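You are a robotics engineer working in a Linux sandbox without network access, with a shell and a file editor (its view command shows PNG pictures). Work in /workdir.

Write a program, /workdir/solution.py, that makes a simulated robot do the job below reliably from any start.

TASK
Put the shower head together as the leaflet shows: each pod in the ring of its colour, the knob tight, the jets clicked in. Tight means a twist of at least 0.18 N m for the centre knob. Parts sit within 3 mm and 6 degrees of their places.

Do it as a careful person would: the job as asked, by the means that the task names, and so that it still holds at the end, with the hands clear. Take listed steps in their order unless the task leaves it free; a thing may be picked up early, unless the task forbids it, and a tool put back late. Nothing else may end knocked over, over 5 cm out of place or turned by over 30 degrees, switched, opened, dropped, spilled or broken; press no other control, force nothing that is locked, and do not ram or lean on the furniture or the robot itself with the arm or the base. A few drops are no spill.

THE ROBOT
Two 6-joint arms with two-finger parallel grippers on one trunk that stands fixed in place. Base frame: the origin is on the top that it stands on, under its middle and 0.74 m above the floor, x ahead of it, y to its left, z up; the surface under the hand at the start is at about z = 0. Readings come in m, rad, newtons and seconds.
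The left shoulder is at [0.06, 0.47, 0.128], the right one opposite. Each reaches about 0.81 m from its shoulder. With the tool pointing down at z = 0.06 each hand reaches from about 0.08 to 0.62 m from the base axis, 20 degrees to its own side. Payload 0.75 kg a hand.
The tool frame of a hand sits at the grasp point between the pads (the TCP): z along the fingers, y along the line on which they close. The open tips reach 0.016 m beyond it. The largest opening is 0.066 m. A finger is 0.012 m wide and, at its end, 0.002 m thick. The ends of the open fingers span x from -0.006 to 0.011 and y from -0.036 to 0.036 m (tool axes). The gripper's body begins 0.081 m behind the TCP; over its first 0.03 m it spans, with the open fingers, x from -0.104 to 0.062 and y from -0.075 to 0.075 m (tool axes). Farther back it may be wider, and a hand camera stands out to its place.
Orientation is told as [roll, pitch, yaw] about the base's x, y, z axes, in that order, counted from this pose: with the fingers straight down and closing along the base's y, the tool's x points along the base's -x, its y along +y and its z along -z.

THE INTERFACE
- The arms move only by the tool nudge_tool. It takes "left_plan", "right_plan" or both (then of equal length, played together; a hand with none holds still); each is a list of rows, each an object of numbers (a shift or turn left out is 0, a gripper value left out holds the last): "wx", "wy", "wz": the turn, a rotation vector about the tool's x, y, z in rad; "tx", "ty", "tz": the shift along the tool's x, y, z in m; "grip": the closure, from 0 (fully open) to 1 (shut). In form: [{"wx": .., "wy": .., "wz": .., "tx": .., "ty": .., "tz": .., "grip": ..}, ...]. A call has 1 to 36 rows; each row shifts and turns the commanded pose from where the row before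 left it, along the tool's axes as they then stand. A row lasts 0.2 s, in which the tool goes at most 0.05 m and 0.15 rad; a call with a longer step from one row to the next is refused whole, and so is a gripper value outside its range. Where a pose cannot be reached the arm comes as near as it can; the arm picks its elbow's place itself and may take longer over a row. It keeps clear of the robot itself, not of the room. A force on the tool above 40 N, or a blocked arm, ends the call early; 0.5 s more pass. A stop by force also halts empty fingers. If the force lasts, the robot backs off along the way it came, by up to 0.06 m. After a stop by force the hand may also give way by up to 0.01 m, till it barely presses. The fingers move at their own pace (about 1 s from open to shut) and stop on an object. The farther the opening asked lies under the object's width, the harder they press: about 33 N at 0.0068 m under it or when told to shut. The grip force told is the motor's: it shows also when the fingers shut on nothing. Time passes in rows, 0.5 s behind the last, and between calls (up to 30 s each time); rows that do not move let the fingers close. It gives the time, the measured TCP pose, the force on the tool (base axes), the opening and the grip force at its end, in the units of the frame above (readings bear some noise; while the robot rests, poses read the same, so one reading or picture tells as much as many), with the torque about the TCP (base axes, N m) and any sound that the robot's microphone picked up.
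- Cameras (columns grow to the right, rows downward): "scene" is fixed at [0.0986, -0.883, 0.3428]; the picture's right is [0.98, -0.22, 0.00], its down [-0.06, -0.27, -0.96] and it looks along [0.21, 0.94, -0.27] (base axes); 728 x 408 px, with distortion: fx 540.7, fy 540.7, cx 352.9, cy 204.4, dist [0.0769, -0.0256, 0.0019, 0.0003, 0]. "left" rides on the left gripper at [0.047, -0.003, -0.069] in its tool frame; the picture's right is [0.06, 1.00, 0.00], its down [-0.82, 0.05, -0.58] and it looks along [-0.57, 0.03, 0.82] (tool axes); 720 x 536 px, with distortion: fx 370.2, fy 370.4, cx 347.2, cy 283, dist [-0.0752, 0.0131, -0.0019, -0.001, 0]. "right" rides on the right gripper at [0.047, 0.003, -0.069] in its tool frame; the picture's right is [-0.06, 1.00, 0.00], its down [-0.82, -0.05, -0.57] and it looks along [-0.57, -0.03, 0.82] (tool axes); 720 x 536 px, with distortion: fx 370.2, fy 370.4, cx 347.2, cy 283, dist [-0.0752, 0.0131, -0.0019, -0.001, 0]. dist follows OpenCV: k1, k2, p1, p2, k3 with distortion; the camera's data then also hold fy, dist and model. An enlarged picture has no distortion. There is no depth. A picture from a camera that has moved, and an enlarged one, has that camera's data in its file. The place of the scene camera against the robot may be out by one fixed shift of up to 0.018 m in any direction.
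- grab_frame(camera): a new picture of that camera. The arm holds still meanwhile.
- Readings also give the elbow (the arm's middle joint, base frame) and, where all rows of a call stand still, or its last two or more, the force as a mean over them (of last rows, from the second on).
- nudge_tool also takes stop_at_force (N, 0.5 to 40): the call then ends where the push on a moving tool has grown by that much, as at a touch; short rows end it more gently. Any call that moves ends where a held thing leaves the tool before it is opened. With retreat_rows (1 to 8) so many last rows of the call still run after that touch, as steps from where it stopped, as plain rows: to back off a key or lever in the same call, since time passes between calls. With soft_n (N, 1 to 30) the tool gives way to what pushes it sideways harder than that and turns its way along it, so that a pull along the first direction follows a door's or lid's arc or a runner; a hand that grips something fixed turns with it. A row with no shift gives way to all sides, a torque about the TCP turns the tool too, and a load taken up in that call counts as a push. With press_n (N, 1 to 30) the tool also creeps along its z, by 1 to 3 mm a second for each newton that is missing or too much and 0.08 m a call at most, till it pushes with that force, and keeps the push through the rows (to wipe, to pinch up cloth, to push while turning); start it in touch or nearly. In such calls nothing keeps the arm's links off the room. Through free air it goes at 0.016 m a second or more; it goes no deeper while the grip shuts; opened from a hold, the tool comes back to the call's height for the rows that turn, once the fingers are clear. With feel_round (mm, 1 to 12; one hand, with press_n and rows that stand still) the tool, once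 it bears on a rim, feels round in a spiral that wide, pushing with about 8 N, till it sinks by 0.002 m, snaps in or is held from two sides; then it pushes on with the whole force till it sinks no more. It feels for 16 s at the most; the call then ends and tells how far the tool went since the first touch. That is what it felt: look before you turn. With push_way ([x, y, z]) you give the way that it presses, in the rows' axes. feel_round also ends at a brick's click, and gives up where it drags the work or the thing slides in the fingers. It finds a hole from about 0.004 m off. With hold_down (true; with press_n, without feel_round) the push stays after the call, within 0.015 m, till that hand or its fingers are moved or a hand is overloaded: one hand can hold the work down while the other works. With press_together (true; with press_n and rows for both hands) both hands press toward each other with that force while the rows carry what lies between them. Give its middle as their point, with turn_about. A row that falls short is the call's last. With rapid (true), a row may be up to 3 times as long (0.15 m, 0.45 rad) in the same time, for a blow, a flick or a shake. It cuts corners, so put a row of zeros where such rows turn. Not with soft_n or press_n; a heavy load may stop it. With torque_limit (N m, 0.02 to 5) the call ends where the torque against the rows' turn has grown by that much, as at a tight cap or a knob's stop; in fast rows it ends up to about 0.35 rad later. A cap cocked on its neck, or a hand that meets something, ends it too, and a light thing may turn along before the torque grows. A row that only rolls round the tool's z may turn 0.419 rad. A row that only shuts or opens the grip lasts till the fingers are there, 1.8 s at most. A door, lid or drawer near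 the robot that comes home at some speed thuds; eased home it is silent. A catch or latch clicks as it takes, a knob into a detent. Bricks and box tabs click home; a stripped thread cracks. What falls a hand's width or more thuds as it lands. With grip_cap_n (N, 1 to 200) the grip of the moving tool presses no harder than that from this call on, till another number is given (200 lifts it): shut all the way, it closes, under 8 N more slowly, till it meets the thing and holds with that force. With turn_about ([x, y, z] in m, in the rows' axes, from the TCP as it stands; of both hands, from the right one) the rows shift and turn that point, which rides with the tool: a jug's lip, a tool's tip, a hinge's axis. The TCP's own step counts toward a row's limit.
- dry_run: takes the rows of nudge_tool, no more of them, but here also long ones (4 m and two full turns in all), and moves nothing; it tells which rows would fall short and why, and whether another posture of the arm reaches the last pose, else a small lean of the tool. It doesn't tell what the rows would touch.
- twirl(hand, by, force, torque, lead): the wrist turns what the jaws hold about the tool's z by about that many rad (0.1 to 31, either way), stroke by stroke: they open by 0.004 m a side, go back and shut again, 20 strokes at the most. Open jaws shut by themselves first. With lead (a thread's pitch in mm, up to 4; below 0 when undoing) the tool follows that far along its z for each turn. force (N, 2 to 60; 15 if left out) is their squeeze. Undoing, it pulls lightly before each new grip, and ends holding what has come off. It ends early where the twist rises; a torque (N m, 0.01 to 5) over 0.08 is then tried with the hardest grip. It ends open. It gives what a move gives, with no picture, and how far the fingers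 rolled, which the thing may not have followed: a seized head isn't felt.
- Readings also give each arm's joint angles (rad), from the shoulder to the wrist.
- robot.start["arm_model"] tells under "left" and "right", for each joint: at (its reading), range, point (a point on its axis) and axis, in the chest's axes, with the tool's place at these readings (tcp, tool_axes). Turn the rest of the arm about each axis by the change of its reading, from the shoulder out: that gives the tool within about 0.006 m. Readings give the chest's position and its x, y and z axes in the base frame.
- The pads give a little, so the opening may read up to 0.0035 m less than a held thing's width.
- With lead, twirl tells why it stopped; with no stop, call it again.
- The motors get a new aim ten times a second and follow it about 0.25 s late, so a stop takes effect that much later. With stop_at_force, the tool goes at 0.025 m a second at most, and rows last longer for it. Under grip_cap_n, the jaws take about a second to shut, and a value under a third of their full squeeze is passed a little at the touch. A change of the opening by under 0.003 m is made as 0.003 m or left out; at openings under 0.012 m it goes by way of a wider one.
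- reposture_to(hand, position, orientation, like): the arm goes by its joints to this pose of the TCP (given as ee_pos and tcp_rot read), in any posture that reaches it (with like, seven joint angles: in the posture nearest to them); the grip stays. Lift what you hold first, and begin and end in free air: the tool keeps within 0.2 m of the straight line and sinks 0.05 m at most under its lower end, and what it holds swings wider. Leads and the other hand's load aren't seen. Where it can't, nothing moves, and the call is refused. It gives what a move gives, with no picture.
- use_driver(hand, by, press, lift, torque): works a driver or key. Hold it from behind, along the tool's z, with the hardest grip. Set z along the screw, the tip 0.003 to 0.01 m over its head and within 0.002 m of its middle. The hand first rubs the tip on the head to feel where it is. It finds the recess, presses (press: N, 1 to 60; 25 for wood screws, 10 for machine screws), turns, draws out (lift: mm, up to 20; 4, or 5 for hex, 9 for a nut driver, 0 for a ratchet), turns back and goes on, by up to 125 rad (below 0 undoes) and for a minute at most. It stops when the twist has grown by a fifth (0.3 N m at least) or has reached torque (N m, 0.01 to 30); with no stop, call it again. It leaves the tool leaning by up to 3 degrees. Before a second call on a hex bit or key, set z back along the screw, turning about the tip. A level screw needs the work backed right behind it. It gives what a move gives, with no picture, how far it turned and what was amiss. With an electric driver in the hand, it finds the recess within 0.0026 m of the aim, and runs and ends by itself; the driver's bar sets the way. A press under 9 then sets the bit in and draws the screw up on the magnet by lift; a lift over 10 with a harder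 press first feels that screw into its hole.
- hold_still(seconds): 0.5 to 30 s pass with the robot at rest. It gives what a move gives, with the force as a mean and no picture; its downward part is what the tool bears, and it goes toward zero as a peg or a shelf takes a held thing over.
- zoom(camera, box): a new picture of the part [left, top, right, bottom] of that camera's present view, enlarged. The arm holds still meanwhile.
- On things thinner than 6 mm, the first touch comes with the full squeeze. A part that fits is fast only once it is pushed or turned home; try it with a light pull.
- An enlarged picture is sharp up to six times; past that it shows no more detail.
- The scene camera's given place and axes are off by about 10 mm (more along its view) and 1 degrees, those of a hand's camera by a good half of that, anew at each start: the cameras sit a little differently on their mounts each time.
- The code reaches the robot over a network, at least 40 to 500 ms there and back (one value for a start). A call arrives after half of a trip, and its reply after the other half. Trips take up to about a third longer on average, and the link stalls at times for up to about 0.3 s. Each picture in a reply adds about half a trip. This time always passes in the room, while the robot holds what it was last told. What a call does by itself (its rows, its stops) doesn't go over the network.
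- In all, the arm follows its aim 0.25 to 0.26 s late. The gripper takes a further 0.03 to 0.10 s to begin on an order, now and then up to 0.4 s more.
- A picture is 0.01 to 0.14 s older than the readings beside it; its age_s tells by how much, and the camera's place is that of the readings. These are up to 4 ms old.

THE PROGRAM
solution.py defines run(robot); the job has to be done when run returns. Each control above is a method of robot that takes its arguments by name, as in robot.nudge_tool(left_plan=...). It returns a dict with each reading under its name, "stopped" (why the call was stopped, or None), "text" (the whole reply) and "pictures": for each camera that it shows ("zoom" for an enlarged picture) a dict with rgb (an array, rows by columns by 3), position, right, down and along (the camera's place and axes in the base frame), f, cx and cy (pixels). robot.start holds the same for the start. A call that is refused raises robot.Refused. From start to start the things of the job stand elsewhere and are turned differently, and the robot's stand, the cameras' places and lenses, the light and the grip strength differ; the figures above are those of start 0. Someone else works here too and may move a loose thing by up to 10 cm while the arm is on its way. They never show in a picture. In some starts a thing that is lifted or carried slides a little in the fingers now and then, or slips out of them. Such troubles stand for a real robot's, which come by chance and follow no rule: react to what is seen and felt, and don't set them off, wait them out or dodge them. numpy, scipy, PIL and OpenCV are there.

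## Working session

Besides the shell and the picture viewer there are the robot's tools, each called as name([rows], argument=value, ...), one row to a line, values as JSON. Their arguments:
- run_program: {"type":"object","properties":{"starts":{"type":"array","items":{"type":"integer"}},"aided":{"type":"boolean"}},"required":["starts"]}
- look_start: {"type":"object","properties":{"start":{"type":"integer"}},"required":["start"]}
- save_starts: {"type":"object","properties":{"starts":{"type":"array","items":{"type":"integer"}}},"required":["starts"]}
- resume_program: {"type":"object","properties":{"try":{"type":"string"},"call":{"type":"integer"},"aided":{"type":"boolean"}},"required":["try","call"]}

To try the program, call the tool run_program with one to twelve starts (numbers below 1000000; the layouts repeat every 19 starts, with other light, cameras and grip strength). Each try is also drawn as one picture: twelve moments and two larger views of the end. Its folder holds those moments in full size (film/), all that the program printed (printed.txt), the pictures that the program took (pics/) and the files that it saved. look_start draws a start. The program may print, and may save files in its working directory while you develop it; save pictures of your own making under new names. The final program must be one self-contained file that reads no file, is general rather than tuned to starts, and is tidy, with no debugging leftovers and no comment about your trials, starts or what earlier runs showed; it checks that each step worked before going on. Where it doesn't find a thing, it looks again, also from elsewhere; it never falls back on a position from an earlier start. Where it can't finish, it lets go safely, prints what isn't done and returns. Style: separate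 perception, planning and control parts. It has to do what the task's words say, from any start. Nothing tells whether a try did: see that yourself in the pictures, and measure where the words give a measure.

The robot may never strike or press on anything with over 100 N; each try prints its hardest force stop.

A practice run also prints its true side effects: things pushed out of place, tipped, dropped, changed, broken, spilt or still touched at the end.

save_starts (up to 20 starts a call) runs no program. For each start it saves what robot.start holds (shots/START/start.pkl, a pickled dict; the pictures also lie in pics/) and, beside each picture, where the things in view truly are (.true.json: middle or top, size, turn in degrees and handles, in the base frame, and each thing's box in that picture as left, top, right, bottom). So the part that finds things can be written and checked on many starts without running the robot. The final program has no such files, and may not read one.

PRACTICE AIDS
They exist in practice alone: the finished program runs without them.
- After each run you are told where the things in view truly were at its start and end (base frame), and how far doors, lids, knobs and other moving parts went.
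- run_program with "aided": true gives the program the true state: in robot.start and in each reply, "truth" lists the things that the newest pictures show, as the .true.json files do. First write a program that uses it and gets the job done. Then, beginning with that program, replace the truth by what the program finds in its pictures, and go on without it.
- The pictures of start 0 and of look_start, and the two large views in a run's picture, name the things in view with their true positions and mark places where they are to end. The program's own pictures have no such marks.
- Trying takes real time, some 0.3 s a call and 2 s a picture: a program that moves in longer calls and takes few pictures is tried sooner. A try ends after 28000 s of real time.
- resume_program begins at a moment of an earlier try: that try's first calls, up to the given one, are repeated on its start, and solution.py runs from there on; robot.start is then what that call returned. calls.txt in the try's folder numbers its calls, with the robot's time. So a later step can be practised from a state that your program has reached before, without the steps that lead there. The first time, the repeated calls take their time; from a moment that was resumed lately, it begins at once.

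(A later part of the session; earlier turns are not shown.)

run_program(starts=[59,61,64,65,69,73,74,75], aided=true)

```text
start 59: the program ran to its end; ended at 3416 s after 1164 calls; force stops 0; side effects: none; picture: runs/022_start59/film.png
truly, at the start (base frame, m): clay bead pod middle [0.228, 0.08, 0.02], turned 59.0 degrees; mineral bead pod middle [0.192, -0.174, 0.008], turned 28.0 degrees; carbon bead pod middle [0.188, 0.226, 0.008], turned -128.0 degrees; flow limiter middle [0.459, 0.031, 0.02], turned 66.0 degrees; channel plate middle [0.429, 0.267, 0.019], turned 103.0 degrees; massage rotor middle [0.4, 0.129, 0.018], turned -132.0 degrees; spray plate middle [0.361, -0.24, 0.019], turned 161.0 degrees; jet nozzle middle [0.275, -0.21, 0.022], turned -90.0 degrees; jet nozzle middle [0.24, -0.395, 0.02], turned 162.0 degrees; jet nozzle middle [0.188, -0.22, 0.008], turned 42.0 degrees; jet nozzle middle [0.314, -0.331, 0.02], turned -169.0 degrees; centre knob middle [0.474, -0.388, 0.021], turned 101.0 degrees; shower head body middle [0.354, -0.07, 0.044], turned -90.0 degrees; shower head parts board middle [0.36, -0.07, 0.015], turned -90.0 degrees; shower head leaflet middle [0.613, -0.143, 0.133], turned -91.0 degrees; small yellow t-shirt middle [0.295, 0.417, 0.03], its own corners (two of the hem, then the upper outer ends) [[0.241, 0.401, 0.001], [0.254, 0.463, 0.001], [0.277, 0.512, 0.001], [0.34, 0.399, 0.001]], the middle of its top edge [0.283, 0.468, 0.033], 21% lying open
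truly, at the end (base frame, m): flow limiter middle [0.387, -0.071, 0.026], turned 90.0 degrees; channel plate middle [0.415, -0.071, 0.042], turned -91.0 degrees; massage rotor middle [0.416, -0.071, 0.044], turned -169.0 degrees; spray plate middle [0.415, -0.071, 0.058], turned -90.0 degrees; jet nozzle middle [0.391, -0.095, 0.059], turned -90.0 degrees; jet nozzle middle [0.391, -0.047, 0.059], turned -112.0 degrees; jet nozzle middle [0.439, -0.095, 0.059], turned 72.0 degrees; jet nozzle middle [0.439, -0.047, 0.059], turned -175.0 degrees; centre knob middle [0.415, -0.071, 0.073], turned 0.0 degrees; small yellow t-shirt middle [0.295, 0.417, 0.03], its own corners (two of the hem, then the upper outer ends) [[0.241, 0.401, 0.001], [0.254, 0.463, 0.001], [0.277, 0.512, 0.001], [0.34, 0.399, 0.001]], the middle of its top edge [0.283, 0.468, 0.033], 21% lying open; hand towel middle [0.116, -0.659, 0.433], its own corners [[-0.005, -0.662, 0.305], [0.234, -0.669, 0.307], [0.232, -0.646, 0.315], [-0.002, -0.651, 0.316]], 6% lying open; shower head body middle [0.354, -0.071, 0.044], turned -90.0 degrees; shower head parts board middle [0.36, -0.07, 0.015], turned -90.0 degrees; shower head leaflet middle [0.613, -0.143, 0.133], turned -91.0 degrees
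] slant 1
[1114 p262]    press 14 [-0.21 -0.09 -0.02] [0.7, -1.0, 18.9] slant 1
[1115 p262]   >> ['heard: snap']
[1115 p262]    press 18 [-0.13  0.04 -1.03] [2.5, 2.3, 21.8] slant 1
[1121 p264]    bowl [0.92 0.87] [-0.3  -0.36 -0.23] [0.01 0.15] [0.92 0.91] heading -1.01
[1121 p264] seat check jet score 0.77 col 0.88 [386.95 -98.91  56.46] tilt 0.6 | truth off [-4.05 -3.91 -2.54] tilt 0 
[1121 p264]    off seat [0.17 0.19 0.01] 0.79
[1121 p264] ===== jet t=4337 clock=3280.5
[1125 p266] inspect right jet score 0.89 col 0.57 [ 181.98 -221.19    7.17] tilt 0.5 | truth off [-6.02 -1.19 -0.83] tilt 0 bear 0.3
[1125 p266] errand right SEAT merit -0.4 open 27 psi 0 slant 1 t=4348
[1127 p267]   hover 0.59 0.88 [-0.2  0.6  0. ] [ 0.35  0.45 -1.02]
[1129 p267]     line_up [ 0.58  2.02 -0.3 ] yaw -0.44 elbow 2.09
[1130 p267]     line_up [ 0.09 -0.2  -0.62] yaw -0.04 elbow 2.10
[1132 p267]   closed in [ 0.26 -0.29  0.83] [0.2, 0.2, 1.5]
[1133 p267]   gap 11.5 13.0 32.4 [0.06 0.19 0.35]
[1136 p268]   in hand 0.87 [ 2.67  0.   15.84] -> [ 1.9  -0.18 16.97] axis [  0.02   0.   -57.3 ] -> [ -0.48   0.25 -57.29]
[1138 p268]     line_up [0.36 1.42 0.03] yaw -0.11 elbow 0.86
[1139 p268]     line_up [1.52 0.5  0.98] yaw 0.23 elbow 0.86
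[1140 p268]     line_up [-0.18  1.08  0.32] yaw 0.18 elbow 0.86
[1141 p268]     line_up [ 0.02 -0.91  0.83] yaw 0.12 elbow 0.87
[1142 p269]   in hand 0.88 [ 1.9  -0.18 16.97] -> [ 1.83 -0.15 17.08] axis [ -0.48   0.25 -57.29] -> [ -0.33   0.07 -57.29]
[1143 p269]    sunk [-0.05  0.2   1.01] [0.3, 0.8, -0.3]
[1144 p269]    pushed [-0.05  0.2   0.72] [2.0, 0.8, 6.5]
[1151 p271]    bowl [0.92 0.84] [-0.24 -0.13  0.41] [-0.13  0.03] [0.92 0.86] heading -1.08
[1151 p271] seat check jet score 0.78 col 0.92 [ 434.52 -100.21   58.15] tilt 0.6 | truth off [-4.48 -5.21 -1.85] tilt 0 
[1151 p271]    off seat [-0.11 -0.16  1.29] 0.29
[1151 p271] ===== fasten t=4443 clock=3371.8
[1154 p271]     line_up [1.98 0.85 1.5 ] yaw 0.21 elbow 0.83
[1155 p271]     line_up [-0.96  0.42 -2.09] yaw -0.14 elbow 0.84
[1157 p271]    press 6 [-0.73  0.62 -0.13] [0.8, 0.6, 14.5] slant 1
[1158 p271]   >> ['heard: snap']
[1158 p271]    press 10 [-0.74  0.41 -1.33] [1.1, 0.9, 18.9] slant 1
[1164 p273]    bowl [0.92 0.86] [ 0.08  0.25 -0.15] [-0.07  0.06] [0.92 0.89] heading -1.10
[1164 p273] seat check jet score 0.69 col 0.82 [434.69 -99.74  56.92] tilt 0.3 | truth off [-4.31 -4.74 -2.08] tilt 0 
[1164 p273]    off seat [-0.08  0.13  0.22] 0.54
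The shower head is put together.

start 61: the program ran to its end; ended at 959 s after 337 calls; force stops 0; side effects: none; picture: runs/022_start61/film.png
truly, at the start (base frame, m): clay bead pod middle [0.193, 0.195, 0.008], turned 27.0 degrees; mineral bead pod middle [0.192, 0.119, 0.008], turned 72.0 degrees; carbon bead pod middle [0.246, 0.259, 0.02], turned 95.0 degrees; flow limiter middle [0.313, 0.106, 0.02], turned 176.0 degrees; channel plate middle [0.342, 0.25, 0.02], turned -33.0 degrees; massage rotor middle [0.374, 0.067, 0.018], turned -113.0 degrees; spray plate middle [0.365, -0.228, 0.019], turned -156.0 degrees; jet nozzle middle [0.483, 0.032, 0.02], turned 93.0 degrees; jet nozzle middle [0.241, -0.16, 0.02], turned -123.0 degrees; jet nozzle middle [0.233, -0.227, 0.02], turned 0.0 degrees; centre knob middle [0.479, -0.333, 0.021], turned -62.0 degrees; shower head body middle [0.354, -0.07, 0.044], turned -90.0 degrees; shower head parts board middle [0.36, -0.07, 0.015], turned -90.0 degrees; shower head leaflet middle [0.631, -0.079, 0.133], turned -89.0 degrees; small yellow t-shirt middle [0.295, 0.417, 0.03], its own corners (two of the hem, then the upper outer ends) [[0.241, 0.401, 0.001], [0.254, 0.463, 0.001], [0.277, 0.512, 0.001], [0.34, 0.399, 0.001]], the middle of its top edge [0.283, 0.468, 0.033], 21% lying open
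truly, at the end (base frame, m): clay bead pod middle [0.193, 0.195, 0.008], turned 27.0 degrees; mineral bead pod middle [0.192, 0.119, 0.008], turned 72.0 degrees; carbon bead pod middle [0.245, 0.258, 0.02], turned 95.0 degrees; flow limiter middle [0.419, -0.06, 0.028], turned 72.0 degrees; channel plate middle [0.341, 0.249, 0.02], turned -33.0 degrees; massage rotor middle [0.373, 0.066, 0.018], turned -113.0 degrees; spray plate middle [0.364, -0.229, 0.019], turned -156.0 degrees; jet nozzle middle [0.482, 0.031, 0.02], turned 93.0 degrees; jet nozzle middle [0.24, -0.161, 0.02], turned -123.0 degrees; jet nozzle middle [0.232, -0.228, 0.02], turned 0.0 degrees; jet nozzle middle [0.306, -0.32, 0.02], turned 107.0 degrees; centre knob middle [0.478, -0.334, 0.021], turned -62.0 degrees; small yellow t-shirt middle [0.295, 0.417, 0.03], its own corners (two of the hem, then the upper outer ends) [[0.241, 0.401, 0.001], [0.254, 0.463, 0.001], [0.277, 0.512, 0.001], [0.34, 0.399, 0.001]], the middle of its top edge [0.283, 0.468, 0.033], 21% lying open; shower head body middle [0.352, -0.07, 0.044], turned -90.0 degrees; shower head parts board middle [0.359, -0.071, 0.015], turned -90.0 degrees
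ng
[191 p67] inspect right flow limiter score 0.75 col 0.98 [386.68 -46.93  24.64] tilt 89.7 | truth off [-1.32  0.07 -0.36] tilt 90 bear -0.7
[191 p67] errand right to [ 305.06 -150.     18.5 ] tilt 89 merit -22.5 open 28 psi 130 slant 43 t=989
[193 p68]   hover 0.54 0.77 [ 0.4 -0.2  0. ] [-0.21 -0.02 -0.31]
[195 p68]     line_up [ 1.3   0.35 -1.43] yaw 0.16 elbow 1.04
[196 p68]     line_up [0.82 0.49 0.69] yaw -0.03 elbow 1.05
[202 p68]   closed in [2.37 0.81 2.63] [1.8, -1.4, 9.9]
[204 p68]   gap 14.4 14.0 33.1 [7.64 1.   5.03]
[206 p68]   >> ['stopped in row 6 (right hand): the held thing left the tool; the commanded pose is now the measured one']
[207 p68] SETBACK stopped in row 6 (right hand): the held thing left the tool; the commanded pose is now the measured one
[217 p71] inspect right flow limiter score 0.30 col 0.13 [374.62 -70.98  45.28] tilt 145.0 | truth off [-44.38 -10.98  17.28] tilt 58 bear 1.3
[255 p89] stock spray plate 0.71*(363,-228)
[255 p89] stock flow limiter 
[255 p89] stock brown pod 0.48*(192,195)
[255 p89] stock channel plate 0.59*(340,249)
[255 p89] stock rotor 0.48*(371,66)
[255 p89] stock jet 0.67*(305,-320) 0.60*(238,-161) 0.54*(231,-228) 0.53*(480,31)
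[255 p89] stock white pod 0.52*(190,119) 0.22(542,122) 0.17(549,-282)
[255 p89] stock black pod 0.65*(244,258)
[255 p89] stock centre knob 0.56*(477,-333)
[261 p92] search bowl []
[299 p110] stock spray plate 0.66*(363,-228)
[299 p110] stock flow limiter 
[299 p110] stock brown pod 0.53*(191,194)
[299 p110] stock channel plate 0.64*(340,249)
[299 p110] stock rotor 0.51*(372,66)
[299 p110] stock jet 0.66*(305,-320) 0.61*(231,-228) 0.57*(481,31) 0.56*(239,-160)
[299 p110] stock white pod 0.43*(190,119) 0.35(534,119) 0.21(543,-279)
[299 p110] stock black pod 0.58*(244,257)
[299 p110] stock centre knob 0.56*(477,-333)
[337 p128] stock spray plate 0.66*(363,-228)
[337 p128] stock flow limiter 
[337 p128] stock brown pod 0.46*(192,194) 0.11(368,68)
[337 p128] stock channel plate 0.52*(340,249)
[337 p128] stock rotor 0.49*(372,66)
[337 p128] stock jet 0.67*(305,-320) 0.67*(231,-228) 0.53*(239,-160) 0.49*(481,31)
[337 p128] stock white pod 0.41*(191,118) 0.10(543,122)
[337 p128] stock black pod 0.65*(244,258)
[337 p128] stock centre knob 0.55*(477,-333)
[337 p128] SETBACK it is nowhere to be seen
Given up, since it is nowhere to be seen.  Not fitted: 1 x flow limiter, 1 x white pod, 1 x black pod, 1 x brown pod, 1 x channel plate, 1 x rotor, 1 x spray plate, 1 x centre knob, 4 x jet.

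start 64: the program ran to its end; ended at 3064 s after 1077 calls; force stops 0; side effects: none; picture: runs/022_start64/film.png
truly, at the start (base frame, m): clay bead pod middle [0.189, 0.162, 0.008], turned -167.0 degrees; mineral bead pod middle [0.248, 0.242, 0.02], turned -99.0 degrees; carbon bead pod middle [0.236, 0.198, 0.02], turned -117.0 degrees; flow limiter middle [0.377, 0.028, 0.02], turned 0.0 degrees; channel plate middle [0.34, 0.214, 0.02], turned -90.0 degrees; massage rotor middle [0.482, 0.052, 0.018], turned 177.0 degrees; spray plate middle [0.356, -0.281, 0.019], turned 129.0 degrees; jet nozzle middle [0.321, 0.118, 0.02], turned -119.0 degrees; jet nozzle middle [0.257, -0.173, 0.02], turned 60.0 degrees; jet nozzle middle [0.212, -0.407, 0.008], turned -93.0 degrees; jet nozzle middle [0.455, -0.38, 0.02], turned -119.0 degrees; centre knob middle [0.403, -0.391, 0.021], turned -96.0 degrees; small yellow t-shirt middle [0.295, 0.417, 0.03], its own corners (two of the hem, then the upper outer ends) [[0.241, 0.401, 0.001], [0.254, 0.463, 0.001], [0.277, 0.512, 0.001], [0.34, 0.399, 0.001]], the middle of its top edge [0.283, 0.468, 0.033], 21% lying open; shower head body middle [0.354, -0.07, 0.044], turned -90.0 degrees; shower head parts board middle [0.36, -0.07, 0.015], turned -90.0 degrees
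truly, at the end (base frame, m): channel plate middle [0.415, -0.07, 0.042], turned -89.0 degrees; spray plate middle [0.415, -0.07, 0.058], turned -90.0 degrees; jet nozzle middle [0.439, -0.046, 0.059], turned -128.0 degrees; jet nozzle middle [0.391, -0.046, 0.059], turned 112.0 degrees; jet nozzle middle [0.438, -0.094, 0.059], turned -48.0 degrees; jet nozzle middle [0.39, -0.094, 0.059], turned -139.0 degrees; centre knob middle [0.415, -0.07, 0.073], turned -83.0 degrees; small yellow t-shirt middle [0.295, 0.417, 0.03], its own corners (two of the hem, then the upper outer ends) [[0.241, 0.401, 0.001], [0.254, 0.463, 0.001], [0.277, 0.512, 0.001], [0.34, 0.399, 0.001]], the middle of its top edge [0.283, 0.468, 0.033], 21% lying open; hand towel middle [0.116, -0.659, 0.433], its own corners [[-0.005, -0.662, 0.305], [0.234, -0.669, 0.307], [0.232, -0.646, 0.315], [-0.002, -0.651, 0.316]], 6% lying open; shower head body middle [0.353, -0.07, 0.044], turned -90.0 degrees; shower head parts board middle [0.36, -0.07, 0.015], turned -90.0 degrees
.45] [0.6, -0.7, 1.0]
[1024 p243]   gap 11.7 13.0 29.8 [0.64 0.02 1.09]
[1027 p244]   in hand 0.92 [ 4.24  0.   16.33] -> [ 4.21 -0.47 16.91] axis [ 36.87   0.   -43.86] -> [ 36.57   0.53 -44.11]
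[1029 p244]     line_up [ 0.46  1.62 -0.77] yaw -0.10 elbow 1.23
[1030 p244]     line_up [0.89 0.15 1.4 ] yaw -0.08 elbow 1.23
[1031 p245]   in hand 0.90 [ 4.21 -0.47 16.91] -> [ 4.24 -0.46 16.82] axis [ 36.57   0.53 -44.11] -> [ 36.61   0.46 -44.07]
[1032 p245]    sunk [ 0.57 -0.21  0.23] [1.0, 0.9, 7.6]
[1033 p245]    pushed [ 0.57 -0.31  0.23] [1.0, 0.8, 6.0]
[1040 p247] inspect right jet score 0.56 col 0.81 [ 394.02 -318.42   19.27] tilt 0.6 | truth off [-9.98 -5.42 -0.73] tilt 0 bear 1.4
[1040 p247] errand right SEAT merit -0.4 open 27 psi 0 slant 1 t=3646
[1042 p248]   hover 0.58 0.86 [1.2 2.8 0. ] [ 0.14  0.17 -1.17]
[1044 p248]     line_up [2.12 0.57 0.47] yaw -0.19 elbow 1.73
[1045 p248]     line_up [ 0.07 -0.21 -0.69] yaw -0.48 elbow 1.74
[1046 p248]   closed in [ 0.15 -0.25  1.58] [-0.2, -0.2, 1.0]
[1047 p248]   gap 11.4 13.0 30.3 [1.8  2.34 0.83]
[1050 p249]   in hand 0.86 [ 3.29  0.   16.32] -> [ 2.77 -0.27 17.44] axis [  0.18  -0.   -57.3 ] -> [ -0.41  -1.81 -57.27]
[1052 p249]     line_up [1.11 2.11 1.37] yaw -0.01 elbow 0.81
[1053 p249]     line_up [0.15 0.66 0.15] yaw -0.03 elbow 0.82
[1054 p250]   in hand 0.87 [ 2.77 -0.27 17.44] -> [ 2.74 -0.34 17.51] axis [ -0.41  -1.81 -57.27] -> [ -0.49  -0.99 -57.29]
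[1055 p250]    sunk [0.18 0.48 3.23] [0.3, -0.8, 8.5]
[1056 p250]    sunk [0.87 0.49 0.27] [-0.7, -0.8, 9.5]
[1057 p250]    pushed [ 0.22 -0.13  0.27] [1.1, 0.6, 7.0]
[1064 p252]    bowl [0.87 0.84] [-0.05 -0.07  0.05] [-0.15  0.03] [0.87 0.85] heading -1.08
[1064 p252] seat check jet score 0.61 col 0.75 [432.75 -96.95  58.34] tilt 1.1 | truth off [-5.25 -2.95 -1.66] tilt 0 
[1064 p252]    off seat [-0.07  0.41  1.34] 0.91
[1064 p252] ===== fasten t=3715 clock=3020.6
[1067 p252]     line_up [1.49 0.91 1.8 ] yaw -0.13 elbow 0.82
[1068 p252]     line_up [-0.76  0.34 -0.73] yaw 0.14 elbow 0.84
[1070 p252]    press 6 [-0.72  0.65  0.93] [1.4, 2.1, 15.0] slant 0
[1071 p252]   >> ['heard: snap']
[1071 p252]    press 10 [-0.72  0.32  0.04] [-1.4, -0.6, 15.6] slant 0
[1077 p254]    bowl [0.86 0.79] [ 0.32  0.47 -0.03] [0.03 0.1 ] [0.85 0.82] heading -1.02
[1077 p254] seat check jet score 0.67 col 0.79 [433.07 -96.65  57.22] tilt 0.7 | truth off [-4.93 -2.65 -1.78] tilt 0 
[1077 p254]    off seat [-0.09  0.13  0.24] 0.42
The shower head is put together.

start 65: the program ran to its end; ended at 2658 s after 891 calls; force stops 0; side effects: none; picture: runs/022_start65/film.png
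truly, at the start (base frame, m): clay bead pod middle [0.275, 0.155, 0.02], turned -90.0 degrees; mineral bead pod middle [0.209, 0.193, 0.008], turned -61.0 degrees; carbon bead pod middle [0.181, 0.083, 0.008], turned -146.0 degrees; flow limiter middle [0.391, 0.038, 0.02], turned -164.0 degrees; channel plate middle [0.286, 0.243, 0.02], turned -91.0 degrees; massage rotor middle [0.332, 0.081, 0.018], turned 117.0 degrees; spray plate middle [0.429, -0.217, 0.019], turned 162.0 degrees; jet nozzle middle [0.307, -0.156, 0.02], turned -135.0 degrees; jet nozzle middle [0.198, -0.392, 0.008], turned -71.0 degrees; jet nozzle middle [0.208, -0.186, 0.008], turned -124.0 degrees; jet nozzle middle [0.361, -0.337, 0.02], turned -29.0 degrees; centre knob middle [0.467, -0.332, 0.021], turned 53.0 degrees; shower head body middle [0.354, -0.07, 0.044], turned -90.0 degrees; shower head parts board middle [0.36, -0.07, 0.015], turned -90.0 degrees; shower head leaflet middle [0.613, -0.158, 0.133], turned -91.0 degrees; small yellow t-shirt middle [0.295, 0.417, 0.03], its own corners (two of the hem, then the upper outer ends) [[0.241, 0.401, 0.001], [0.254, 0.463, 0.001], [0.277, 0.512, 0.001], [0.34, 0.399, 0.001]], the middle of its top edge [0.283, 0.468, 0.033], 21% lying open
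truly, at the end (base frame, m): clay bead pod middle [0.416, -0.099, 0.026], turned -82.0 degrees; flow limiter middle [0.387, -0.07, 0.026], turned 108.0 degrees; channel plate middle [0.416, -0.07, 0.042], turned -89.0 degrees; massage rotor middle [0.416, -0.07, 0.044], turned 118.0 degrees; spray plate middle [0.416, -0.07, 0.058], turned -90.0 degrees; jet nozzle middle [0.44, -0.046, 0.059], turned -119.0 degrees; jet nozzle middle [0.44, -0.094, 0.059], turned 57.0 degrees; jet nozzle middle [0.392, -0.094, 0.059], turned -123.0 degrees; jet nozzle middle [0.392, -0.046, 0.059], turned 45.0 degrees; centre knob middle [0.416, -0.07, 0.073], turned -55.0 degrees; small yellow t-shirt middle [0.295, 0.417, 0.03], its own corners (two of the hem, then the upper outer ends) [[0.241, 0.401, 0.001], [0.254, 0.463, 0.001], [0.277, 0.512, 0.001], [0.34, 0.399, 0.001]], the middle of its top edge [0.283, 0.468, 0.033], 21% lying open; hand towel middle [0.116, -0.659, 0.433], its own corners [[-0.005, -0.662, 0.305], [0.234, -0.669, 0.307], [0.232, -0.646, 0.315], [-0.002, -0.651, 0.316]], 6% lying open; shower head body middle [0.355, -0.07, 0.044], turned -90.0 degrees; shower head parts board middle [0.36, -0.07, 0.015], turned -90.0 degrees; shower head leaflet middle [0.613, -0.158, 0.133], turned -91.0 degrees
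and 0.89 [ 4.71  0.   14.96] -> [ 4.09  0.05 15.38] axis [ 43.86   0.   -36.87] -> [ 44.05  -0.16 -36.64]
[840 p215]     line_up [-1.14  1.02 -1.24] yaw -0.04 elbow 1.79
[841 p215]     line_up [-0.52  0.29 -0.58] yaw -0.30 elbow 1.79
[842 p216]   in hand 0.85 [ 4.09  0.05 15.38] -> [ 4.11  0.05 15.3 ] axis [ 44.05  -0.16 -36.64] -> [ 44.13   0.   -36.54]
[843 p216]    sunk [-0.2   1.03 -0.37] [-1.2, 0.6, 2.6]
[844 p216]    pushed [-0.17  1.04 -0.34] [-0.5, -0.3, 6.1]
[851 p218] inspect right jet score 0.90 col 0.94 [ 335.66 -164.29   18.97] tilt 0.3 | truth off [ 1.66 -2.29 -1.03] tilt 0 bear 0.1
[851 p218] errand right SEAT merit -0.5 open 27 psi 0 slant 0 t=3076
[853 p219]   hover 0.61 0.88 [-0.6  0.   0. ] [ 0.27  0.13 -0.1 ]
[855 p219]     line_up [1.19 1.1  0.38] yaw 0.09 elbow 1.55
[856 p219]     line_up [ 0.62  0.6  -0.52] yaw 0.21 elbow 1.56
[858 p219]   closed in [0.78 1.07 1.1 ] [-0.1, 0.6, 1.1]
[859 p219]   gap 11.5 13.0 32.7 [0.08 0.97 0.81]
[862 p220]   in hand 0.86 [ 4.18  0.   16.3 ] -> [ 3.57 -0.04 16.38] axis [ -0.23  -0.   -57.3 ] -> [ -0.34   1.39 -57.28]
[864 p220]     line_up [1.04 1.02 1.52] yaw 0.32 elbow 0.77
[865 p220]     line_up [0.05 0.75 0.14] yaw 0.21 elbow 0.78
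[866 p221]   in hand 0.86 [ 3.57 -0.04 16.38] -> [ 3.63 -0.02 16.3 ] axis [ -0.34   1.39 -57.28] -> [ -0.49   1.12 -57.28]
[867 p221]    sunk [0.38 1.56 3.54] [0.6, -0.3, 11.1]
[868 p221]    sunk [0.74 1.38 1.14] [-1.1, -0.7, 16.3]
[869 p221]    pushed [0.53 1.07 1.14] [0.7, 1.0, 12.8]
[876 p223]    bowl [0.92 0.84] [ 0.66  0.36 -0.12] [0.66 0.64] [0.91 0.87] heading -0.31
[876 p223] seat check jet score 0.77 col 0.88 [442.2  -96.37  58.94] tilt 0.3 | truth off [ 2.2  -2.37 -1.06] tilt 0 
[876 p223]    off seat [-0.05  0.06  1.39] 0.04
[876 p223] ===== fasten t=3172 clock=2604.5
[879 p223]     line_up [1.24 1.07 1.64] yaw -0.06 elbow 0.78
[880 p223]     line_up [0.63 0.33 0.65] yaw -0.18 elbow 0.79
[882 p223]    press 6 [0.93 0.83 1.54] [2.2, 1.9, 14.4] slant 0
[883 p223]    press 10 [0.83 0.83 1.54] [2.5, 1.8, 17.0] slant 0
[884 p223]    press 14 [0.55 0.84 1.45] [1.6, 1.7, 20.8] slant 0
[885 p223]   >> ['heard: snap']
[885 p223]    press 18 [0.47 0.52 0.25] [1.0, 1.0, 23.4] slant 0
[891 p225]    bowl [0.9  0.87] [-0.12 -0.05  0.18] [-0.04 -0.02] [0.9  0.89] heading -0.34
[891 p225] seat check jet score 0.69 col 0.80 [442.1  -96.41  57.93] tilt 0.7 | truth off [ 2.1  -2.41 -1.07] tilt 0 
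[891 p225]    off seat [-0.04  0.15  0.18] 0.47
The shower head is put together.

start 69: the program ran to its end; ended at 2525 s after 740 calls; force stops 0; side effects: none; picture: runs/022_start69/film.png
truly, at the start (base frame, m): clay bead pod middle [0.197, 0.093, 0.008], turned -53.0 degrees; mineral bead pod middle [0.18, 0.157, 0.008], turned 12.0 degrees; carbon bead pod middle [0.199, 0.195, 0.008], turned 89.0 degrees; flow limiter middle [0.283, -0.154, 0.02], turned -37.0 degrees; channel plate middle [0.434, 0.221, 0.02], turned 150.0 degrees; massage rotor middle [0.343, 0.085, 0.018], turned 47.0 degrees; spray plate middle [0.379, -0.251, 0.019], turned -179.0 degrees; jet nozzle middle [0.314, 0.004, 0.02], turned 168.0 degrees; jet nozzle middle [0.275, -0.255, 0.022], turned -90.0 degrees; jet nozzle middle [0.275, -0.3, 0.022], turned -90.0 degrees; jet nozzle middle [0.315, -0.41, 0.008], turned 165.0 degrees; centre knob middle [0.307, -0.343, 0.021], turned 22.0 degrees; small yellow t-shirt middle [0.295, 0.417, 0.03], its own corners (two of the hem, then the upper outer ends) [[0.241, 0.401, 0.001], [0.253, 0.463, 0.001], [0.277, 0.513, 0.001], [0.34, 0.399, 0.001]], the middle of its top edge [0.283, 0.468, 0.033], 21% lying open; shower head body middle [0.354, -0.07, 0.044], turned -90.0 degrees; shower head parts board middle [0.36, -0.07, 0.015], turned -90.0 degrees; shower head leaflet middle [0.625, -0.088, 0.133], turned -87.0 degrees
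truly, at the end (base frame, m): clay bead pod middle [0.438, -0.092, 0.031], turned 177.0 degrees; mineral bead pod middle [0.443, -0.07, 0.026], turned -45.0 degrees; carbon bead pod middle [0.415, -0.04, 0.026], turned 98.0 degrees; flow limiter middle [0.385, -0.07, 0.026], turned 168.0 degrees; channel plate middle [0.434, 0.221, 0.02], turned 150.0 degrees; massage rotor middle [0.343, 0.085, 0.018], turned 47.0 degrees; spray plate middle [0.379, -0.251, 0.019], turned -179.0 degrees; jet nozzle middle [0.314, 0.004, 0.02], turned 168.0 degrees; jet nozzle middle [0.275, -0.255, 0.022], turned -90.0 degrees; jet nozzle middle [0.275, -0.3, 0.022], turned -90.0 degrees; jet nozzle middle [0.315, -0.41, 0.008], turned 165.0 degrees; centre knob middle [0.307, -0.343, 0.021], turned 22.0 degrees; small yellow t-shirt middle [0.295, 0.417, 0.03], its own corners (two of the hem, then the upper outer ends) [[0.241, 0.401, 0.001], [0.253, 0.463, 0.001], [0.277, 0.513, 0.001], [0.34, 0.399, 0.001]], the middle of its top edge [0.283, 0.468, 0.033], 21% lying open; shower head body middle [0.353, -0.069, 0.044], turned -90.0 degrees; shower head parts board middle [0.36, -0.07, 0.015], turned -90.0 degrees
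[668 p172] inspect right brown pod score 0.81 col 0.65 [434.69 -96.82  30.87] tilt 50.7 | truth off [-2.31 -3.82 -0.13] tilt 50 bear -0.1
[668 p172] errand right to [ 320.05 -149.97   19.88] tilt 0 merit -19.0 open 29 psi 50 slant 12 t=3114
[670 p173]   hover 0.62 0.87 [0.  0.2 0. ] [-0.17 -0.24 -0.77]
[672 p173]     line_up [1.41 0.81 0.93] yaw 0.38 elbow 0.65
[673 p173]     line_up [ 0.51  0.44 -3.36] yaw -0.07 elbow 0.66
[675 p173]   met high [-0.29  1.42 18.33] [0.4, -0.6, 15.1]
[675 p173] SETBACK the fingers met something
[684 p176] inspect right brown pod score 0.85 col 0.65 [435.27 -96.48  30.69] tilt 50.6 | truth off [-2.73 -4.48 -0.31] tilt 50 bear -0.1
[684 p176] errand right to [ 320.05 -149.97   19.88] tilt 0 merit -20.0 open 26 psi 40 slant 15 t=3226
[686 p177]   hover 0.60 0.86 [-0.2  0.4  0. ] [ 0.01 -0.28 -0.57]
[688 p177]     line_up [1.66 1.68 0.94] yaw -0.10 elbow 0.75
[689 p177]     line_up [ 0.54 -0.    1.79] yaw 0.14 elbow 0.76
[692 p177]   met high [ 7.33 -1.69 19.22] [3.1, 1.9, 16.4]
[692 p177] SETBACK the fingers met something
[701 p180] inspect right brown pod score 0.87 col 0.64 [434.41 -97.09  30.43] tilt 50.2 | truth off [-2.59 -4.09 -0.57] tilt 50 bear -0.5
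[701 p180] errand right to [ 320.05 -149.97   19.88] tilt 0 merit -21.2 open 36 psi 40 slant 33 t=3359
[704 p181]   hover 0.39 0.73 [-1.6 -4.   0. ] [0.3  2.36 3.65]
[706 p181]     line_up [ 1.36  2.3  16.52] yaw 0.45 elbow 0.87
[707 p181] SETBACK the hand met something
[716 p184] inspect right brown pod score 0.83 col 0.58 [437.03 -95.21  30.42] tilt 60.5 | truth off [-1.97 -4.21 -0.58] tilt 60 bear -1.1
[716 p184] errand right to [ 320.05 -149.97   19.88] tilt 0 merit -19.8 open 36 psi 50 slant 38 t=3478
[718 p185]   hover 0.36 0.62 [ 0. -3.  0.] [-0.92  0.55  1.42]
[720 p185]     line_up [ 2.02  2.78 19.34] yaw 0.63 elbow 0.78
[721 p185] SETBACK the hand met something
[730 p188] inspect right brown pod score 0.73 col 0.67 [436.98 -96.48  30.17] tilt 119.6 | truth off [-2.02 -4.48 -0.83] tilt 60 bear -0.4
[730 p188] errand right to [ 320.05 -149.97   22.88] tilt 89 merit -16.7 open 36 psi 90 slant 33 t=3594
[732 p189]   hover 0.48 0.67 [-0.4  0.   0. ] [-0.02 -0.1   0.28]
[734 p189]     line_up [ 0.48  0.58 -0.88] yaw -0.15 elbow 1.55
[737 p189]   met 4.257080461692167 [0.7, -2.3, 6.0]
[737 p189] SETBACK the fingers met something
Given up, since the fingers met something.  Not fitted: 1 x brown pod, 1 x channel plate, 1 x rotor, 1 x spray plate, 1 x centre knob, 4 x jet.

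start 73: the program ran to its end; ended at 3539 s after 1190 calls; force stops 0; side effects: none; picture: runs/022_start73/film.png
truly, at the start (base frame, m): clay bead pod middle [0.209, 0.231, 0.008], turned 61.0 degrees; mineral bead pod middle [0.236, -0.172, 0.02], turned -100.0 degrees; carbon bead pod middle [0.23, 0.147, 0.02], turned 20.0 degrees; flow limiter middle [0.323, 0.148, 0.02], turned -84.0 degrees; channel plate middle [0.397, 0.271, 0.018], turned -107.0 degrees; massage rotor middle [0.449, 0.105, 0.018], turned -46.0 degrees; spray plate middle [0.37, -0.198, 0.019], turned 86.0 degrees; jet nozzle middle [0.278, 0.009, 0.02], turned 32.0 degrees; jet nozzle middle [0.185, -0.167, 0.008], turned 64.0 degrees; jet nozzle middle [0.275, -0.3, 0.022], turned -90.0 degrees; jet nozzle middle [0.428, -0.334, 0.02], turned 59.0 degrees; centre knob middle [0.466, -0.309, 0.021], turned 86.0 degrees; shower head body middle [0.354, -0.07, 0.044], turned -90.0 degrees; shower head parts board middle [0.36, -0.07, 0.015], turned -90.0 degrees; shower head leaflet middle [0.625, -0.099, 0.133], turned -90.0 degrees; small yellow t-shirt middle [0.295, 0.417, 0.03], its own corners (two of the hem, then the upper outer ends) [[0.241, 0.401, 0.001], [0.254, 0.463, 0.001], [0.277, 0.512, 0.001], [0.34, 0.399, 0.001]], the middle of its top edge [0.283, 0.468, 0.033], 21% lying open
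truly, at the end (base frame, m): flow limiter middle [0.387, -0.071, 0.026], turned 169.0 degrees; channel plate middle [0.416, -0.071, 0.042], turned -90.0 degrees; massage rotor middle [0.416, -0.071, 0.044], turned -47.0 degrees; spray plate middle [0.416, -0.071, 0.058], turned -90.0 degrees; jet nozzle middle [0.441, -0.047, 0.059], turned 28.0 degrees; jet nozzle middle [0.44, -0.095, 0.059], turned -22.0 degrees; jet nozzle middle [0.392, -0.094, 0.059], turned -89.0 degrees; jet nozzle middle [0.392, -0.046, 0.059], turned 126.0 degrees; centre knob middle [0.416, -0.07, 0.073], turned -10.0 degrees; small yellow t-shirt middle [0.295, 0.417, 0.03], its own corners (two of the hem, then the upper outer ends) [[0.241, 0.401, 0.001], [0.254, 0.463, 0.001], [0.277, 0.512, 0.001], [0.34, 0.399, 0.001]], the middle of its top edge [0.283, 0.468, 0.033], 21% lying open; shower head body middle [0.355, -0.07, 0.044], turned -90.0 degrees; shower head parts board middle [0.36, -0.07, 0.015], turned -90.0 degrees
 0.18 -0.97] yaw 0.25 elbow 2.12
[1136 p270]   closed in [ 0.38 -0.83  0.65] [-0.3, -0.3, 0.5]
[1137 p270]   gap 11.5 13.0 31.4 [ 0.94 -0.21  1.11]
[1140 p271]   in hand 0.84 [ 2.4   0.   16.28] -> [ 2.71  0.12 16.55] axis [-44.1   -0.   -36.58] -> [-44.04   0.31 -36.65]
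[1142 p271]     line_up [ 0.62 -0.31 -1.92] yaw 0.30 elbow 1.96
[1143 p272]   in hand 0.80 [ 2.71  0.12 16.55] -> [ 2.69  0.12 16.6 ] axis [-44.04   0.31 -36.65] -> [-44.     0.42 -36.69]
[1144 p272]    sunk [0.64 0.52 0.32] [0.3, 0.2, 4.5]
[1145 p272]    pushed [0.78 1.05 0.24] [1.1, 0.5, 8.6]
[1152 p274] inspect right jet score 0.90 col 0.50 [155.79 -59.23   9.63] tilt 0.9 | truth off [1.79 1.77 1.63] tilt 0 bear 0.2
[1152 p274] errand right SEAT merit -0.5 open 27 psi 0 slant 1 t=4803
[1154 p275]   hover 0.68 0.85 [0.  0.2 0. ] [ 0.03  0.19 -0.12]
[1156 p275]     line_up [0.79 2.04 0.43] yaw -0.45 elbow 1.52
[1157 p275]     line_up [-0.16  0.36  0.42] yaw -0.57 elbow 1.53
[1159 p275]   closed in [0.06 0.99 0.84] [0.5, -0.6, 1.3]
[1160 p275]   gap 11.5 13.0 31.9 [-0.03  0.89 -0.46]
[1163 p276]   in hand 0.85 [ 3.68  0.   15.03] -> [ 3.59  0.18 15.17] axis [ -0.12  -0.   -57.3 ] -> [ -0.29  -0.22 -57.29]
[1165 p276]     line_up [0.57 1.12 0.4 ] yaw 0.07 elbow 0.80
[1166 p276]     line_up [-0.12 -0.51 -1.91] yaw -0.23 elbow 0.81
[1167 p277]   in hand 0.86 [ 3.59  0.18 15.17] -> [ 3.55  0.16 15.22] axis [ -0.29  -0.22 -57.29] -> [ -0.21   0.03 -57.3 ]
[1168 p277]    sunk [0.77 0.09 3.29] [0.2, 0.5, 4.4]
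[1169 p277]    pushed [-0.24 -0.05  0.7 ] [1.5, 1.6, 13.2]
[1176 p279]    bowl [0.81 0.85] [0.1  0.07 0.18] [0.19 0.1 ] [0.82 0.84] heading -0.55
[1176 p279] seat check jet score 0.62 col 0.56 [441.37 -93.54  65.3 ] tilt 0.4 | truth off [1.37 1.46 5.3 ] tilt 0 
[1176 p279]    off seat [0.06 0.25 1.31] 0.75
[1176 p279] ===== fasten t=4881 clock=3496.4
[1179 p279]     line_up [1.72 0.5  1.93] yaw -0.05 elbow 0.76
[1180 p279]     line_up [ 0.48 -0.18 -0.46] yaw 0.05 elbow 0.77
[1182 p279]    press 6 [0.75 0.26 0.75] [-0.2, -1.2, 13.2] slant 1
[1183 p279]    press 10 [0.75 0.16 0.74] [1.0, 1.7, 15.6] slant 1
[1184 p279]   >> ['heard: snap']
[1184 p279]    press 14 [ 0.63 -0.05 -0.15] [-1.7, -0.6, 18.7] slant 1
[1190 p281]    bowl [0.84 0.81] [-0.17 -0.01 -0.07] [-0.04  0.03] [0.83 0.82] heading -0.55
[1190 p281] seat check jet score 0.61 col 0.61 [441.   -93.58  64.  ] tilt 0.7 | truth off [1.   1.42 5.  ] tilt 0 
[1190 p281]    off seat [-0.12  0.24  0.07] 0.81
The shower head is put together.

start 74: the program ran to its end; ended at 2942 s after 1005 calls; force stops 0; side effects: none; picture: runs/022_start74/film.png
truly, at the start (base frame, m): clay bead pod middle [0.21, 0.124, 0.008], turned -101.0 degrees; mineral bead pod middle [0.18, 0.195, 0.008], turned -23.0 degrees; carbon bead pod middle [0.228, 0.234, 0.02], turned -49.0 degrees; flow limiter middle [0.32, 0.147, 0.02], turned 93.0 degrees; channel plate middle [0.405, 0.185, 0.02], turned -90.0 degrees; massage rotor middle [0.395, 0.037, 0.018], turned 23.0 degrees; spray plate middle [0.391, -0.255, 0.019], turned 93.0 degrees; jet nozzle middle [0.296, -0.17, 0.02], turned -80.0 degrees; jet nozzle middle [0.275, 0.041, 0.02], turned -13.0 degrees; jet nozzle middle [0.257, -0.409,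 0.008], turned -9.0 degrees; jet nozzle middle [0.485, -0.29, 0.02], turned -177.0 degrees; centre knob middle [0.4, -0.371, 0.021], turned 83.0 degrees; shower head body middle [0.354, -0.07, 0.044], turned -90.0 degrees; shower head parts board middle [0.36, -0.07, 0.015], turned -90.0 degrees; shower head leaflet middle [0.629, -0.064, 0.133], turned -89.0 degrees
truly, at the end (base frame, m): clay bead pod middle [0.415, -0.1, 0.026], turned -153.0 degrees; carbon bead pod middle [0.416, -0.042, 0.026], turned -42.0 degrees; flow limiter middle [0.386, -0.071, 0.026], turned 14.0 degrees; channel plate middle [0.416, -0.07, 0.042], turned -91.0 degrees; massage rotor middle [0.416, -0.07, 0.044], turned 23.0 degrees; spray plate middle [0.416, -0.07, 0.058], turned -91.0 degrees; jet nozzle middle [0.44, -0.047, 0.059], turned -57.0 degrees; jet nozzle middle [0.391, -0.094, 0.059], turned -13.0 degrees; jet nozzle middle [0.392, -0.046, 0.059], turned 16.0 degrees; jet nozzle middle [0.439, -0.095, 0.059], turned 64.0 degrees; centre knob middle [0.416, -0.07, 0.073], turned 76.0 degrees; small yellow t-shirt middle [0.295, 0.417, 0.03], its own corners (two of the hem, then the upper outer ends) [[0.241, 0.401, 0.001], [0.253, 0.463, 0.001], [0.277, 0.513, 0.001], [0.34, 0.399, 0.001]], the middle of its top edge [0.283, 0.468, 0.033], 21% lying open; shower head body middle [0.354, -0.07, 0.044], turned -90.0 degrees; shower head parts board middle [0.36, -0.07, 0.015], turned -90.0 degrees
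8 13.0 30.0 [-0.03 -1.14 -0.1 ]
[953 p234]   in hand 0.89 [ 3.16  0.   15.77] -> [ 3.66  0.15 17.21] axis [ 37.1    0.   -43.66] -> [ 33.96   1.74 -46.11]
[955 p235]   in hand 0.90 [ 3.66  0.15 17.21] -> [ 3.67  0.16 17.2 ] axis [ 33.96   1.74 -46.11] -> [ 33.96   1.72 -46.12]
[957 p235]     line_up [1.45 1.04 0.38] yaw 0.07 elbow 1.13
[958 p235]     line_up [ 1.63  0.05 -0.01] yaw 0.20 elbow 1.14
[959 p236]   in hand 0.88 [ 3.67  0.16 17.2 ] -> [ 3.66  0.15 17.22] axis [ 33.96   1.72 -46.12] -> [ 33.95   1.76 -46.12]
[960 p236]    sunk [ 0.99 -0.29 -0.48] [0.4, -0.4, 4.3]
[961 p236]    pushed [ 1.   -0.21 -0.48] [-0.5, 0.1, 6.2]
[968 p238] inspect right jet score 0.90 col 0.92 [ 337.52 -194.37   19.2 ] tilt 0.5 | truth off [-2.48 -1.37 -0.8 ] tilt 0 bear -0.4
[968 p238] errand right SEAT merit -0.3 open 27 psi 0 slant 1 t=3383
[970 p239]   hover 0.66 0.90 [ 0.  -0.6  0. ] [-0.27  0.09  0.24]
[972 p239]     line_up [2.12 0.76 0.57] yaw 0.08 elbow 1.64
[973 p239]     line_up [-0.1   1.09  0.26] yaw -0.03 elbow 1.65
[975 p239]   closed in [-0.24  0.14  1.  ] [-0.1, 0.7, 1.9]
[976 p239]   gap 11.4 13.0 30.1 [-0.35 -0.57  0.6 ]
[979 p240]   in hand 0.84 [ 2.76  0.   16.1 ] -> [ 2.72  0.23 15.87] axis [  0.01  -0.   -57.3 ] -> [  0.06  -0.05 -57.3 ]
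[981 p240]     line_up [1.42 1.47 1.96] yaw -0.07 elbow 0.84
[982 p240]     line_up [ 0.29  0.04 -0.43] yaw 0.18 elbow 0.84
[983 p241]   in hand 0.83 [ 2.72  0.23 15.87] -> [ 2.78  0.32 15.83] axis [  0.06  -0.05 -57.3 ] -> [ -0.1   -0.11 -57.3 ]
[984 p241]    sunk [0.2  0.06 2.48] [-0.1, 0.2, 8.4]
[985 p241]    pushed [-0.2  -0.32  0.61] [4.2, 2.4, 13.4]
[992 p243]    bowl [0.94 0.87] [0.23 0.04 0.16] [-0.01 -0.12] [0.94 0.9 ] heading -0.90
[992 p243] seat check jet score 0.76 col 0.85 [437.09 -96.77  60.03] tilt 0.5 | truth off [-1.91 -1.77  0.03] tilt 0 
[992 p243]    off seat [-0.19 -0.14  1.4 ] 0.14
[992 p243] ===== fasten t=3473 clock=2896.5
[995 p243]     line_up [1.17 1.66 2.15] yaw -0.02 elbow 0.80
[996 p243]     line_up [ 0.82 -0.41  0.18] yaw 0.05 elbow 0.82
[998 p243]    press 6 [1.41 0.22 1.37] [2.9, 2.4, 15.6] slant 0
[999 p243]   >> ['heard: snap']
[999 p243]    press 10 [ 1.03 -0.1   0.28] [3.8, 3.2, 18.4] slant 0
[1005 p245]    bowl [0.93 0.88] [-0.03 -0.1  -0.01] [0.02 0.01] [0.94 0.91] heading -0.88
[1005 p245] seat check jet score 0.71 col 0.82 [437.26 -96.66  58.85] tilt 0.6 | truth off [-1.74 -1.66 -0.15] tilt 0 
[1005 p245]    off seat [-0.02  0.07  0.23] 0.29
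The shower head is put together.

start 75: the program ran to its end; ended at 2718 s after 945 calls; force stops 0; side effects: none; picture: runs/022_start75/film.png
truly, at the start (base frame, m): clay bead pod middle [0.193, 0.104, 0.008], turned -103.0 degrees; mineral bead pod middle [0.232, -0.22, 0.02], turned 114.0 degrees; carbon bead pod middle [0.244, 0.172, 0.02], turned -177.0 degrees; flow limiter middle [0.464, -0.036, 0.02], turned -144.0 degrees; channel plate middle [0.38, 0.179, 0.02], turned -60.0 degrees; massage rotor middle [0.311, 0.058, 0.018], turned 101.0 degrees; spray plate middle [0.389, -0.249, 0.019], turned -76.0 degrees; jet nozzle middle [0.483, -0.323, 0.02], turned 159.0 degrees; jet nozzle middle [0.269, -0.457, 0.008], turned 169.0 degrees; jet nozzle middle [0.362, -0.402, 0.02], turned -49.0 degrees; centre knob middle [0.422, -0.368, 0.021], turned -163.0 degrees; shower head body middle [0.354, -0.12, 0.044], turned -90.0 degrees; shower head parts board middle [0.36, -0.12, 0.015], turned -90.0 degrees; shower head leaflet middle [0.626, -0.139, 0.133], turned -87.0 degrees; small yellow t-shirt middle [0.295, 0.367, 0.03], its own corners (two of the hem, then the upper outer ends) [[0.241, 0.351, 0.001], [0.253, 0.413, 0.001], [0.277, 0.463, 0.001], [0.34, 0.349, 0.001]], the middle of its top edge [0.283, 0.418, 0.033], 21% lying open; hand towel middle [0.116, -0.708, 0.433], its own corners [[-0.005, -0.712, 0.305], [0.234, -0.719, 0.307], [0.232, -0.696, 0.315], [-0.002, -0.701, 0.316]], 6% lying open
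truly, at the end (base frame, m): clay bead pod middle [0.415, -0.148, 0.026], turned 42.0 degrees; mineral bead pod middle [0.444, -0.119, 0.026], turned 61.0 degrees; carbon bead pod middle [0.414, -0.09, 0.026], turned -152.0 degrees; flow limiter middle [0.385, -0.119, 0.026], turned 77.0 degrees; channel plate middle [0.415, -0.119, 0.042], turned -90.0 degrees; massage rotor middle [0.414, -0.119, 0.044], turned 86.0 degrees; spray plate middle [0.415, -0.119, 0.058], turned -89.0 degrees; jet nozzle middle [0.39, -0.096, 0.059], turned 94.0 degrees; jet nozzle middle [0.391, -0.144, 0.059], turned -70.0 degrees; jet nozzle middle [0.439, -0.143, 0.059], turned -132.0 degrees; jet nozzle middle [0.438, -0.095, 0.059], turned -20.0 degrees; centre knob middle [0.415, -0.119, 0.073], turned -174.0 degrees; small yellow t-shirt middle [0.295, 0.367, 0.03], its own corners (two of the hem, then the upper outer ends) [[0.241, 0.351, 0.001], [0.253, 0.413, 0.001], [0.277, 0.463, 0.001], [0.34, 0.349, 0.001]], the middle of its top edge [0.283, 0.418, 0.033], 21% lying open; shower head body middle [0.353, -0.12, 0.044], turned -90.0 degrees; shower head parts board middle [0.36, -0.12, 0.015], turned -90.0 degrees; hand towel middle [0.116, -0.708, 0.433], its own corners [[-0.005, -0.712, 0.305], [0.234, -0.719, 0.307], [0.232, -0.696, 0.315], [-0.002, -0.701, 0.316]], 6% lying open
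     line_up [-0.18  1.42 -0.32] yaw 0.25 elbow 1.25
[894 p232]     line_up [0.96 1.45 0.47] yaw 0.31 elbow 1.24
[895 p232]     line_up [-0.34 -0.74  0.48] yaw -0.03 elbow 1.26
[897 p232]    press 6 [ 0.12 -0.49  0.9 ] [0.3, 0.3, 10.4] slant 0
[898 p232]    press 10 [-0.23 -0.58  0.6 ] [-1.3, -1.5, 16.1] slant 0
[899 p232]   >> ['heard: snap']
[899 p232]    press 14 [ 0.06 -0.29 -0.5 ] [1.3, 2.2, 19.2] slant 0
[905 p234]    bowl [0.89 0.86] [-0.17 -0.07 -0.16] [-0.02  0.02] [0.9 0.9] heading 0.62
[905 p234] seat check jet score 0.76 col 0.89 [ 389.46 -147.56   56.42] tilt 0.8 | truth off [-1.54 -3.56 -2.58] tilt 0 
[905 p234]    off seat [0.25 0.22 0.13] 1.05
[905 p234] ===== jet t=3238 clock=2597.7
[909 p236] inspect right jet score 0.91 col 0.63 [ 264.79 -459.43    6.34] tilt 0.5 | truth off [-4.21 -2.43 -1.66] tilt 0 bear -0.5
[909 p236] errand right SEAT merit -5.8 open 27 psi 0 slant 1 t=3252
[911 p237]   hover 0.67 0.83 [0. 0. 0.] [-0.13 -0.33 -0.57]
[913 p237]     line_up [ 0.51 -0.31  0.29] yaw 0.50 elbow 2.35
[915 p237]   closed in [ 0.89 -0.14  0.86] [-0.5, 0.4, 3.0]
[916 p237]   gap 11.7 13.0 24.3 [ 0.86 -0.15  0.76]
[919 p238]   in hand 0.89 [ 5.26  0.   16.28] -> [ 4.98 -0.22 16.61] axis [  0.17  -0.   -57.3 ] -> [  0.34   0.81 -57.29]
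[921 p238]     line_up [0.61 0.06 0.1 ] yaw 0.14 elbow 1.08
[922 p239]   in hand 0.89 [ 4.98 -0.22 16.61] -> [ 5.1  -0.21 16.46] axis [  0.34   0.81 -57.29] -> [  0.08   0.85 -57.29]
[923 p239]    sunk [1.22 0.62 3.59] [-0.1, -0.4, 5.2]
[924 p239]    sunk [1.04 0.3  1.49] [0.8, 2.0, 2.1]
[925 p239]    pushed [ 0.4  -0.2   0.72] [0.9, -0.1, 6.6]
[932 p241]    bowl [0.89 0.85] [0.42 0.25 0.2 ] [0.14 0.08] [0.89 0.86] heading 0.73
[932 p241] seat check jet score 0.63 col 0.73 [ 437.74 -146.92   57.41] tilt 0.8 | truth off [-1.26 -3.92 -2.59] tilt 0 
[932 p241]    off seat [-0.13  0.04  1.25] 0.60
[932 p241] ===== fasten t=3329 clock=2673.0
[935 p241]     line_up [ 1.67  1.46 -0.06] yaw -0.10 elbow 1.03
[936 p241]     line_up [-0.27 -0.52  0.34] yaw -0.08 elbow 1.05
[938 p241]    press 6 [-0.33 -0.54  0.55] [-0.5, -1.6, 10.2] slant 0
[939 p241]   >> ['heard: snap']
[939 p241]    press 10 [-0.41 -0.44 -0.75] [1.1, 0.1, 17.6] slant 0
[945 p243]    bowl [0.9  0.85] [ 0.06 -0.12  0.24] [-0.08 -0.01] [0.9  0.89] heading 0.69
[945 p243] seat check jet score 0.69 col 0.63 [ 437.95 -146.91   56.58] tilt 0.7 | truth off [-1.05 -3.91 -2.42] tilt 0 
[945 p243]    off seat [0.07 0.19 0.19] 0.59
The shower head is put together.
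```

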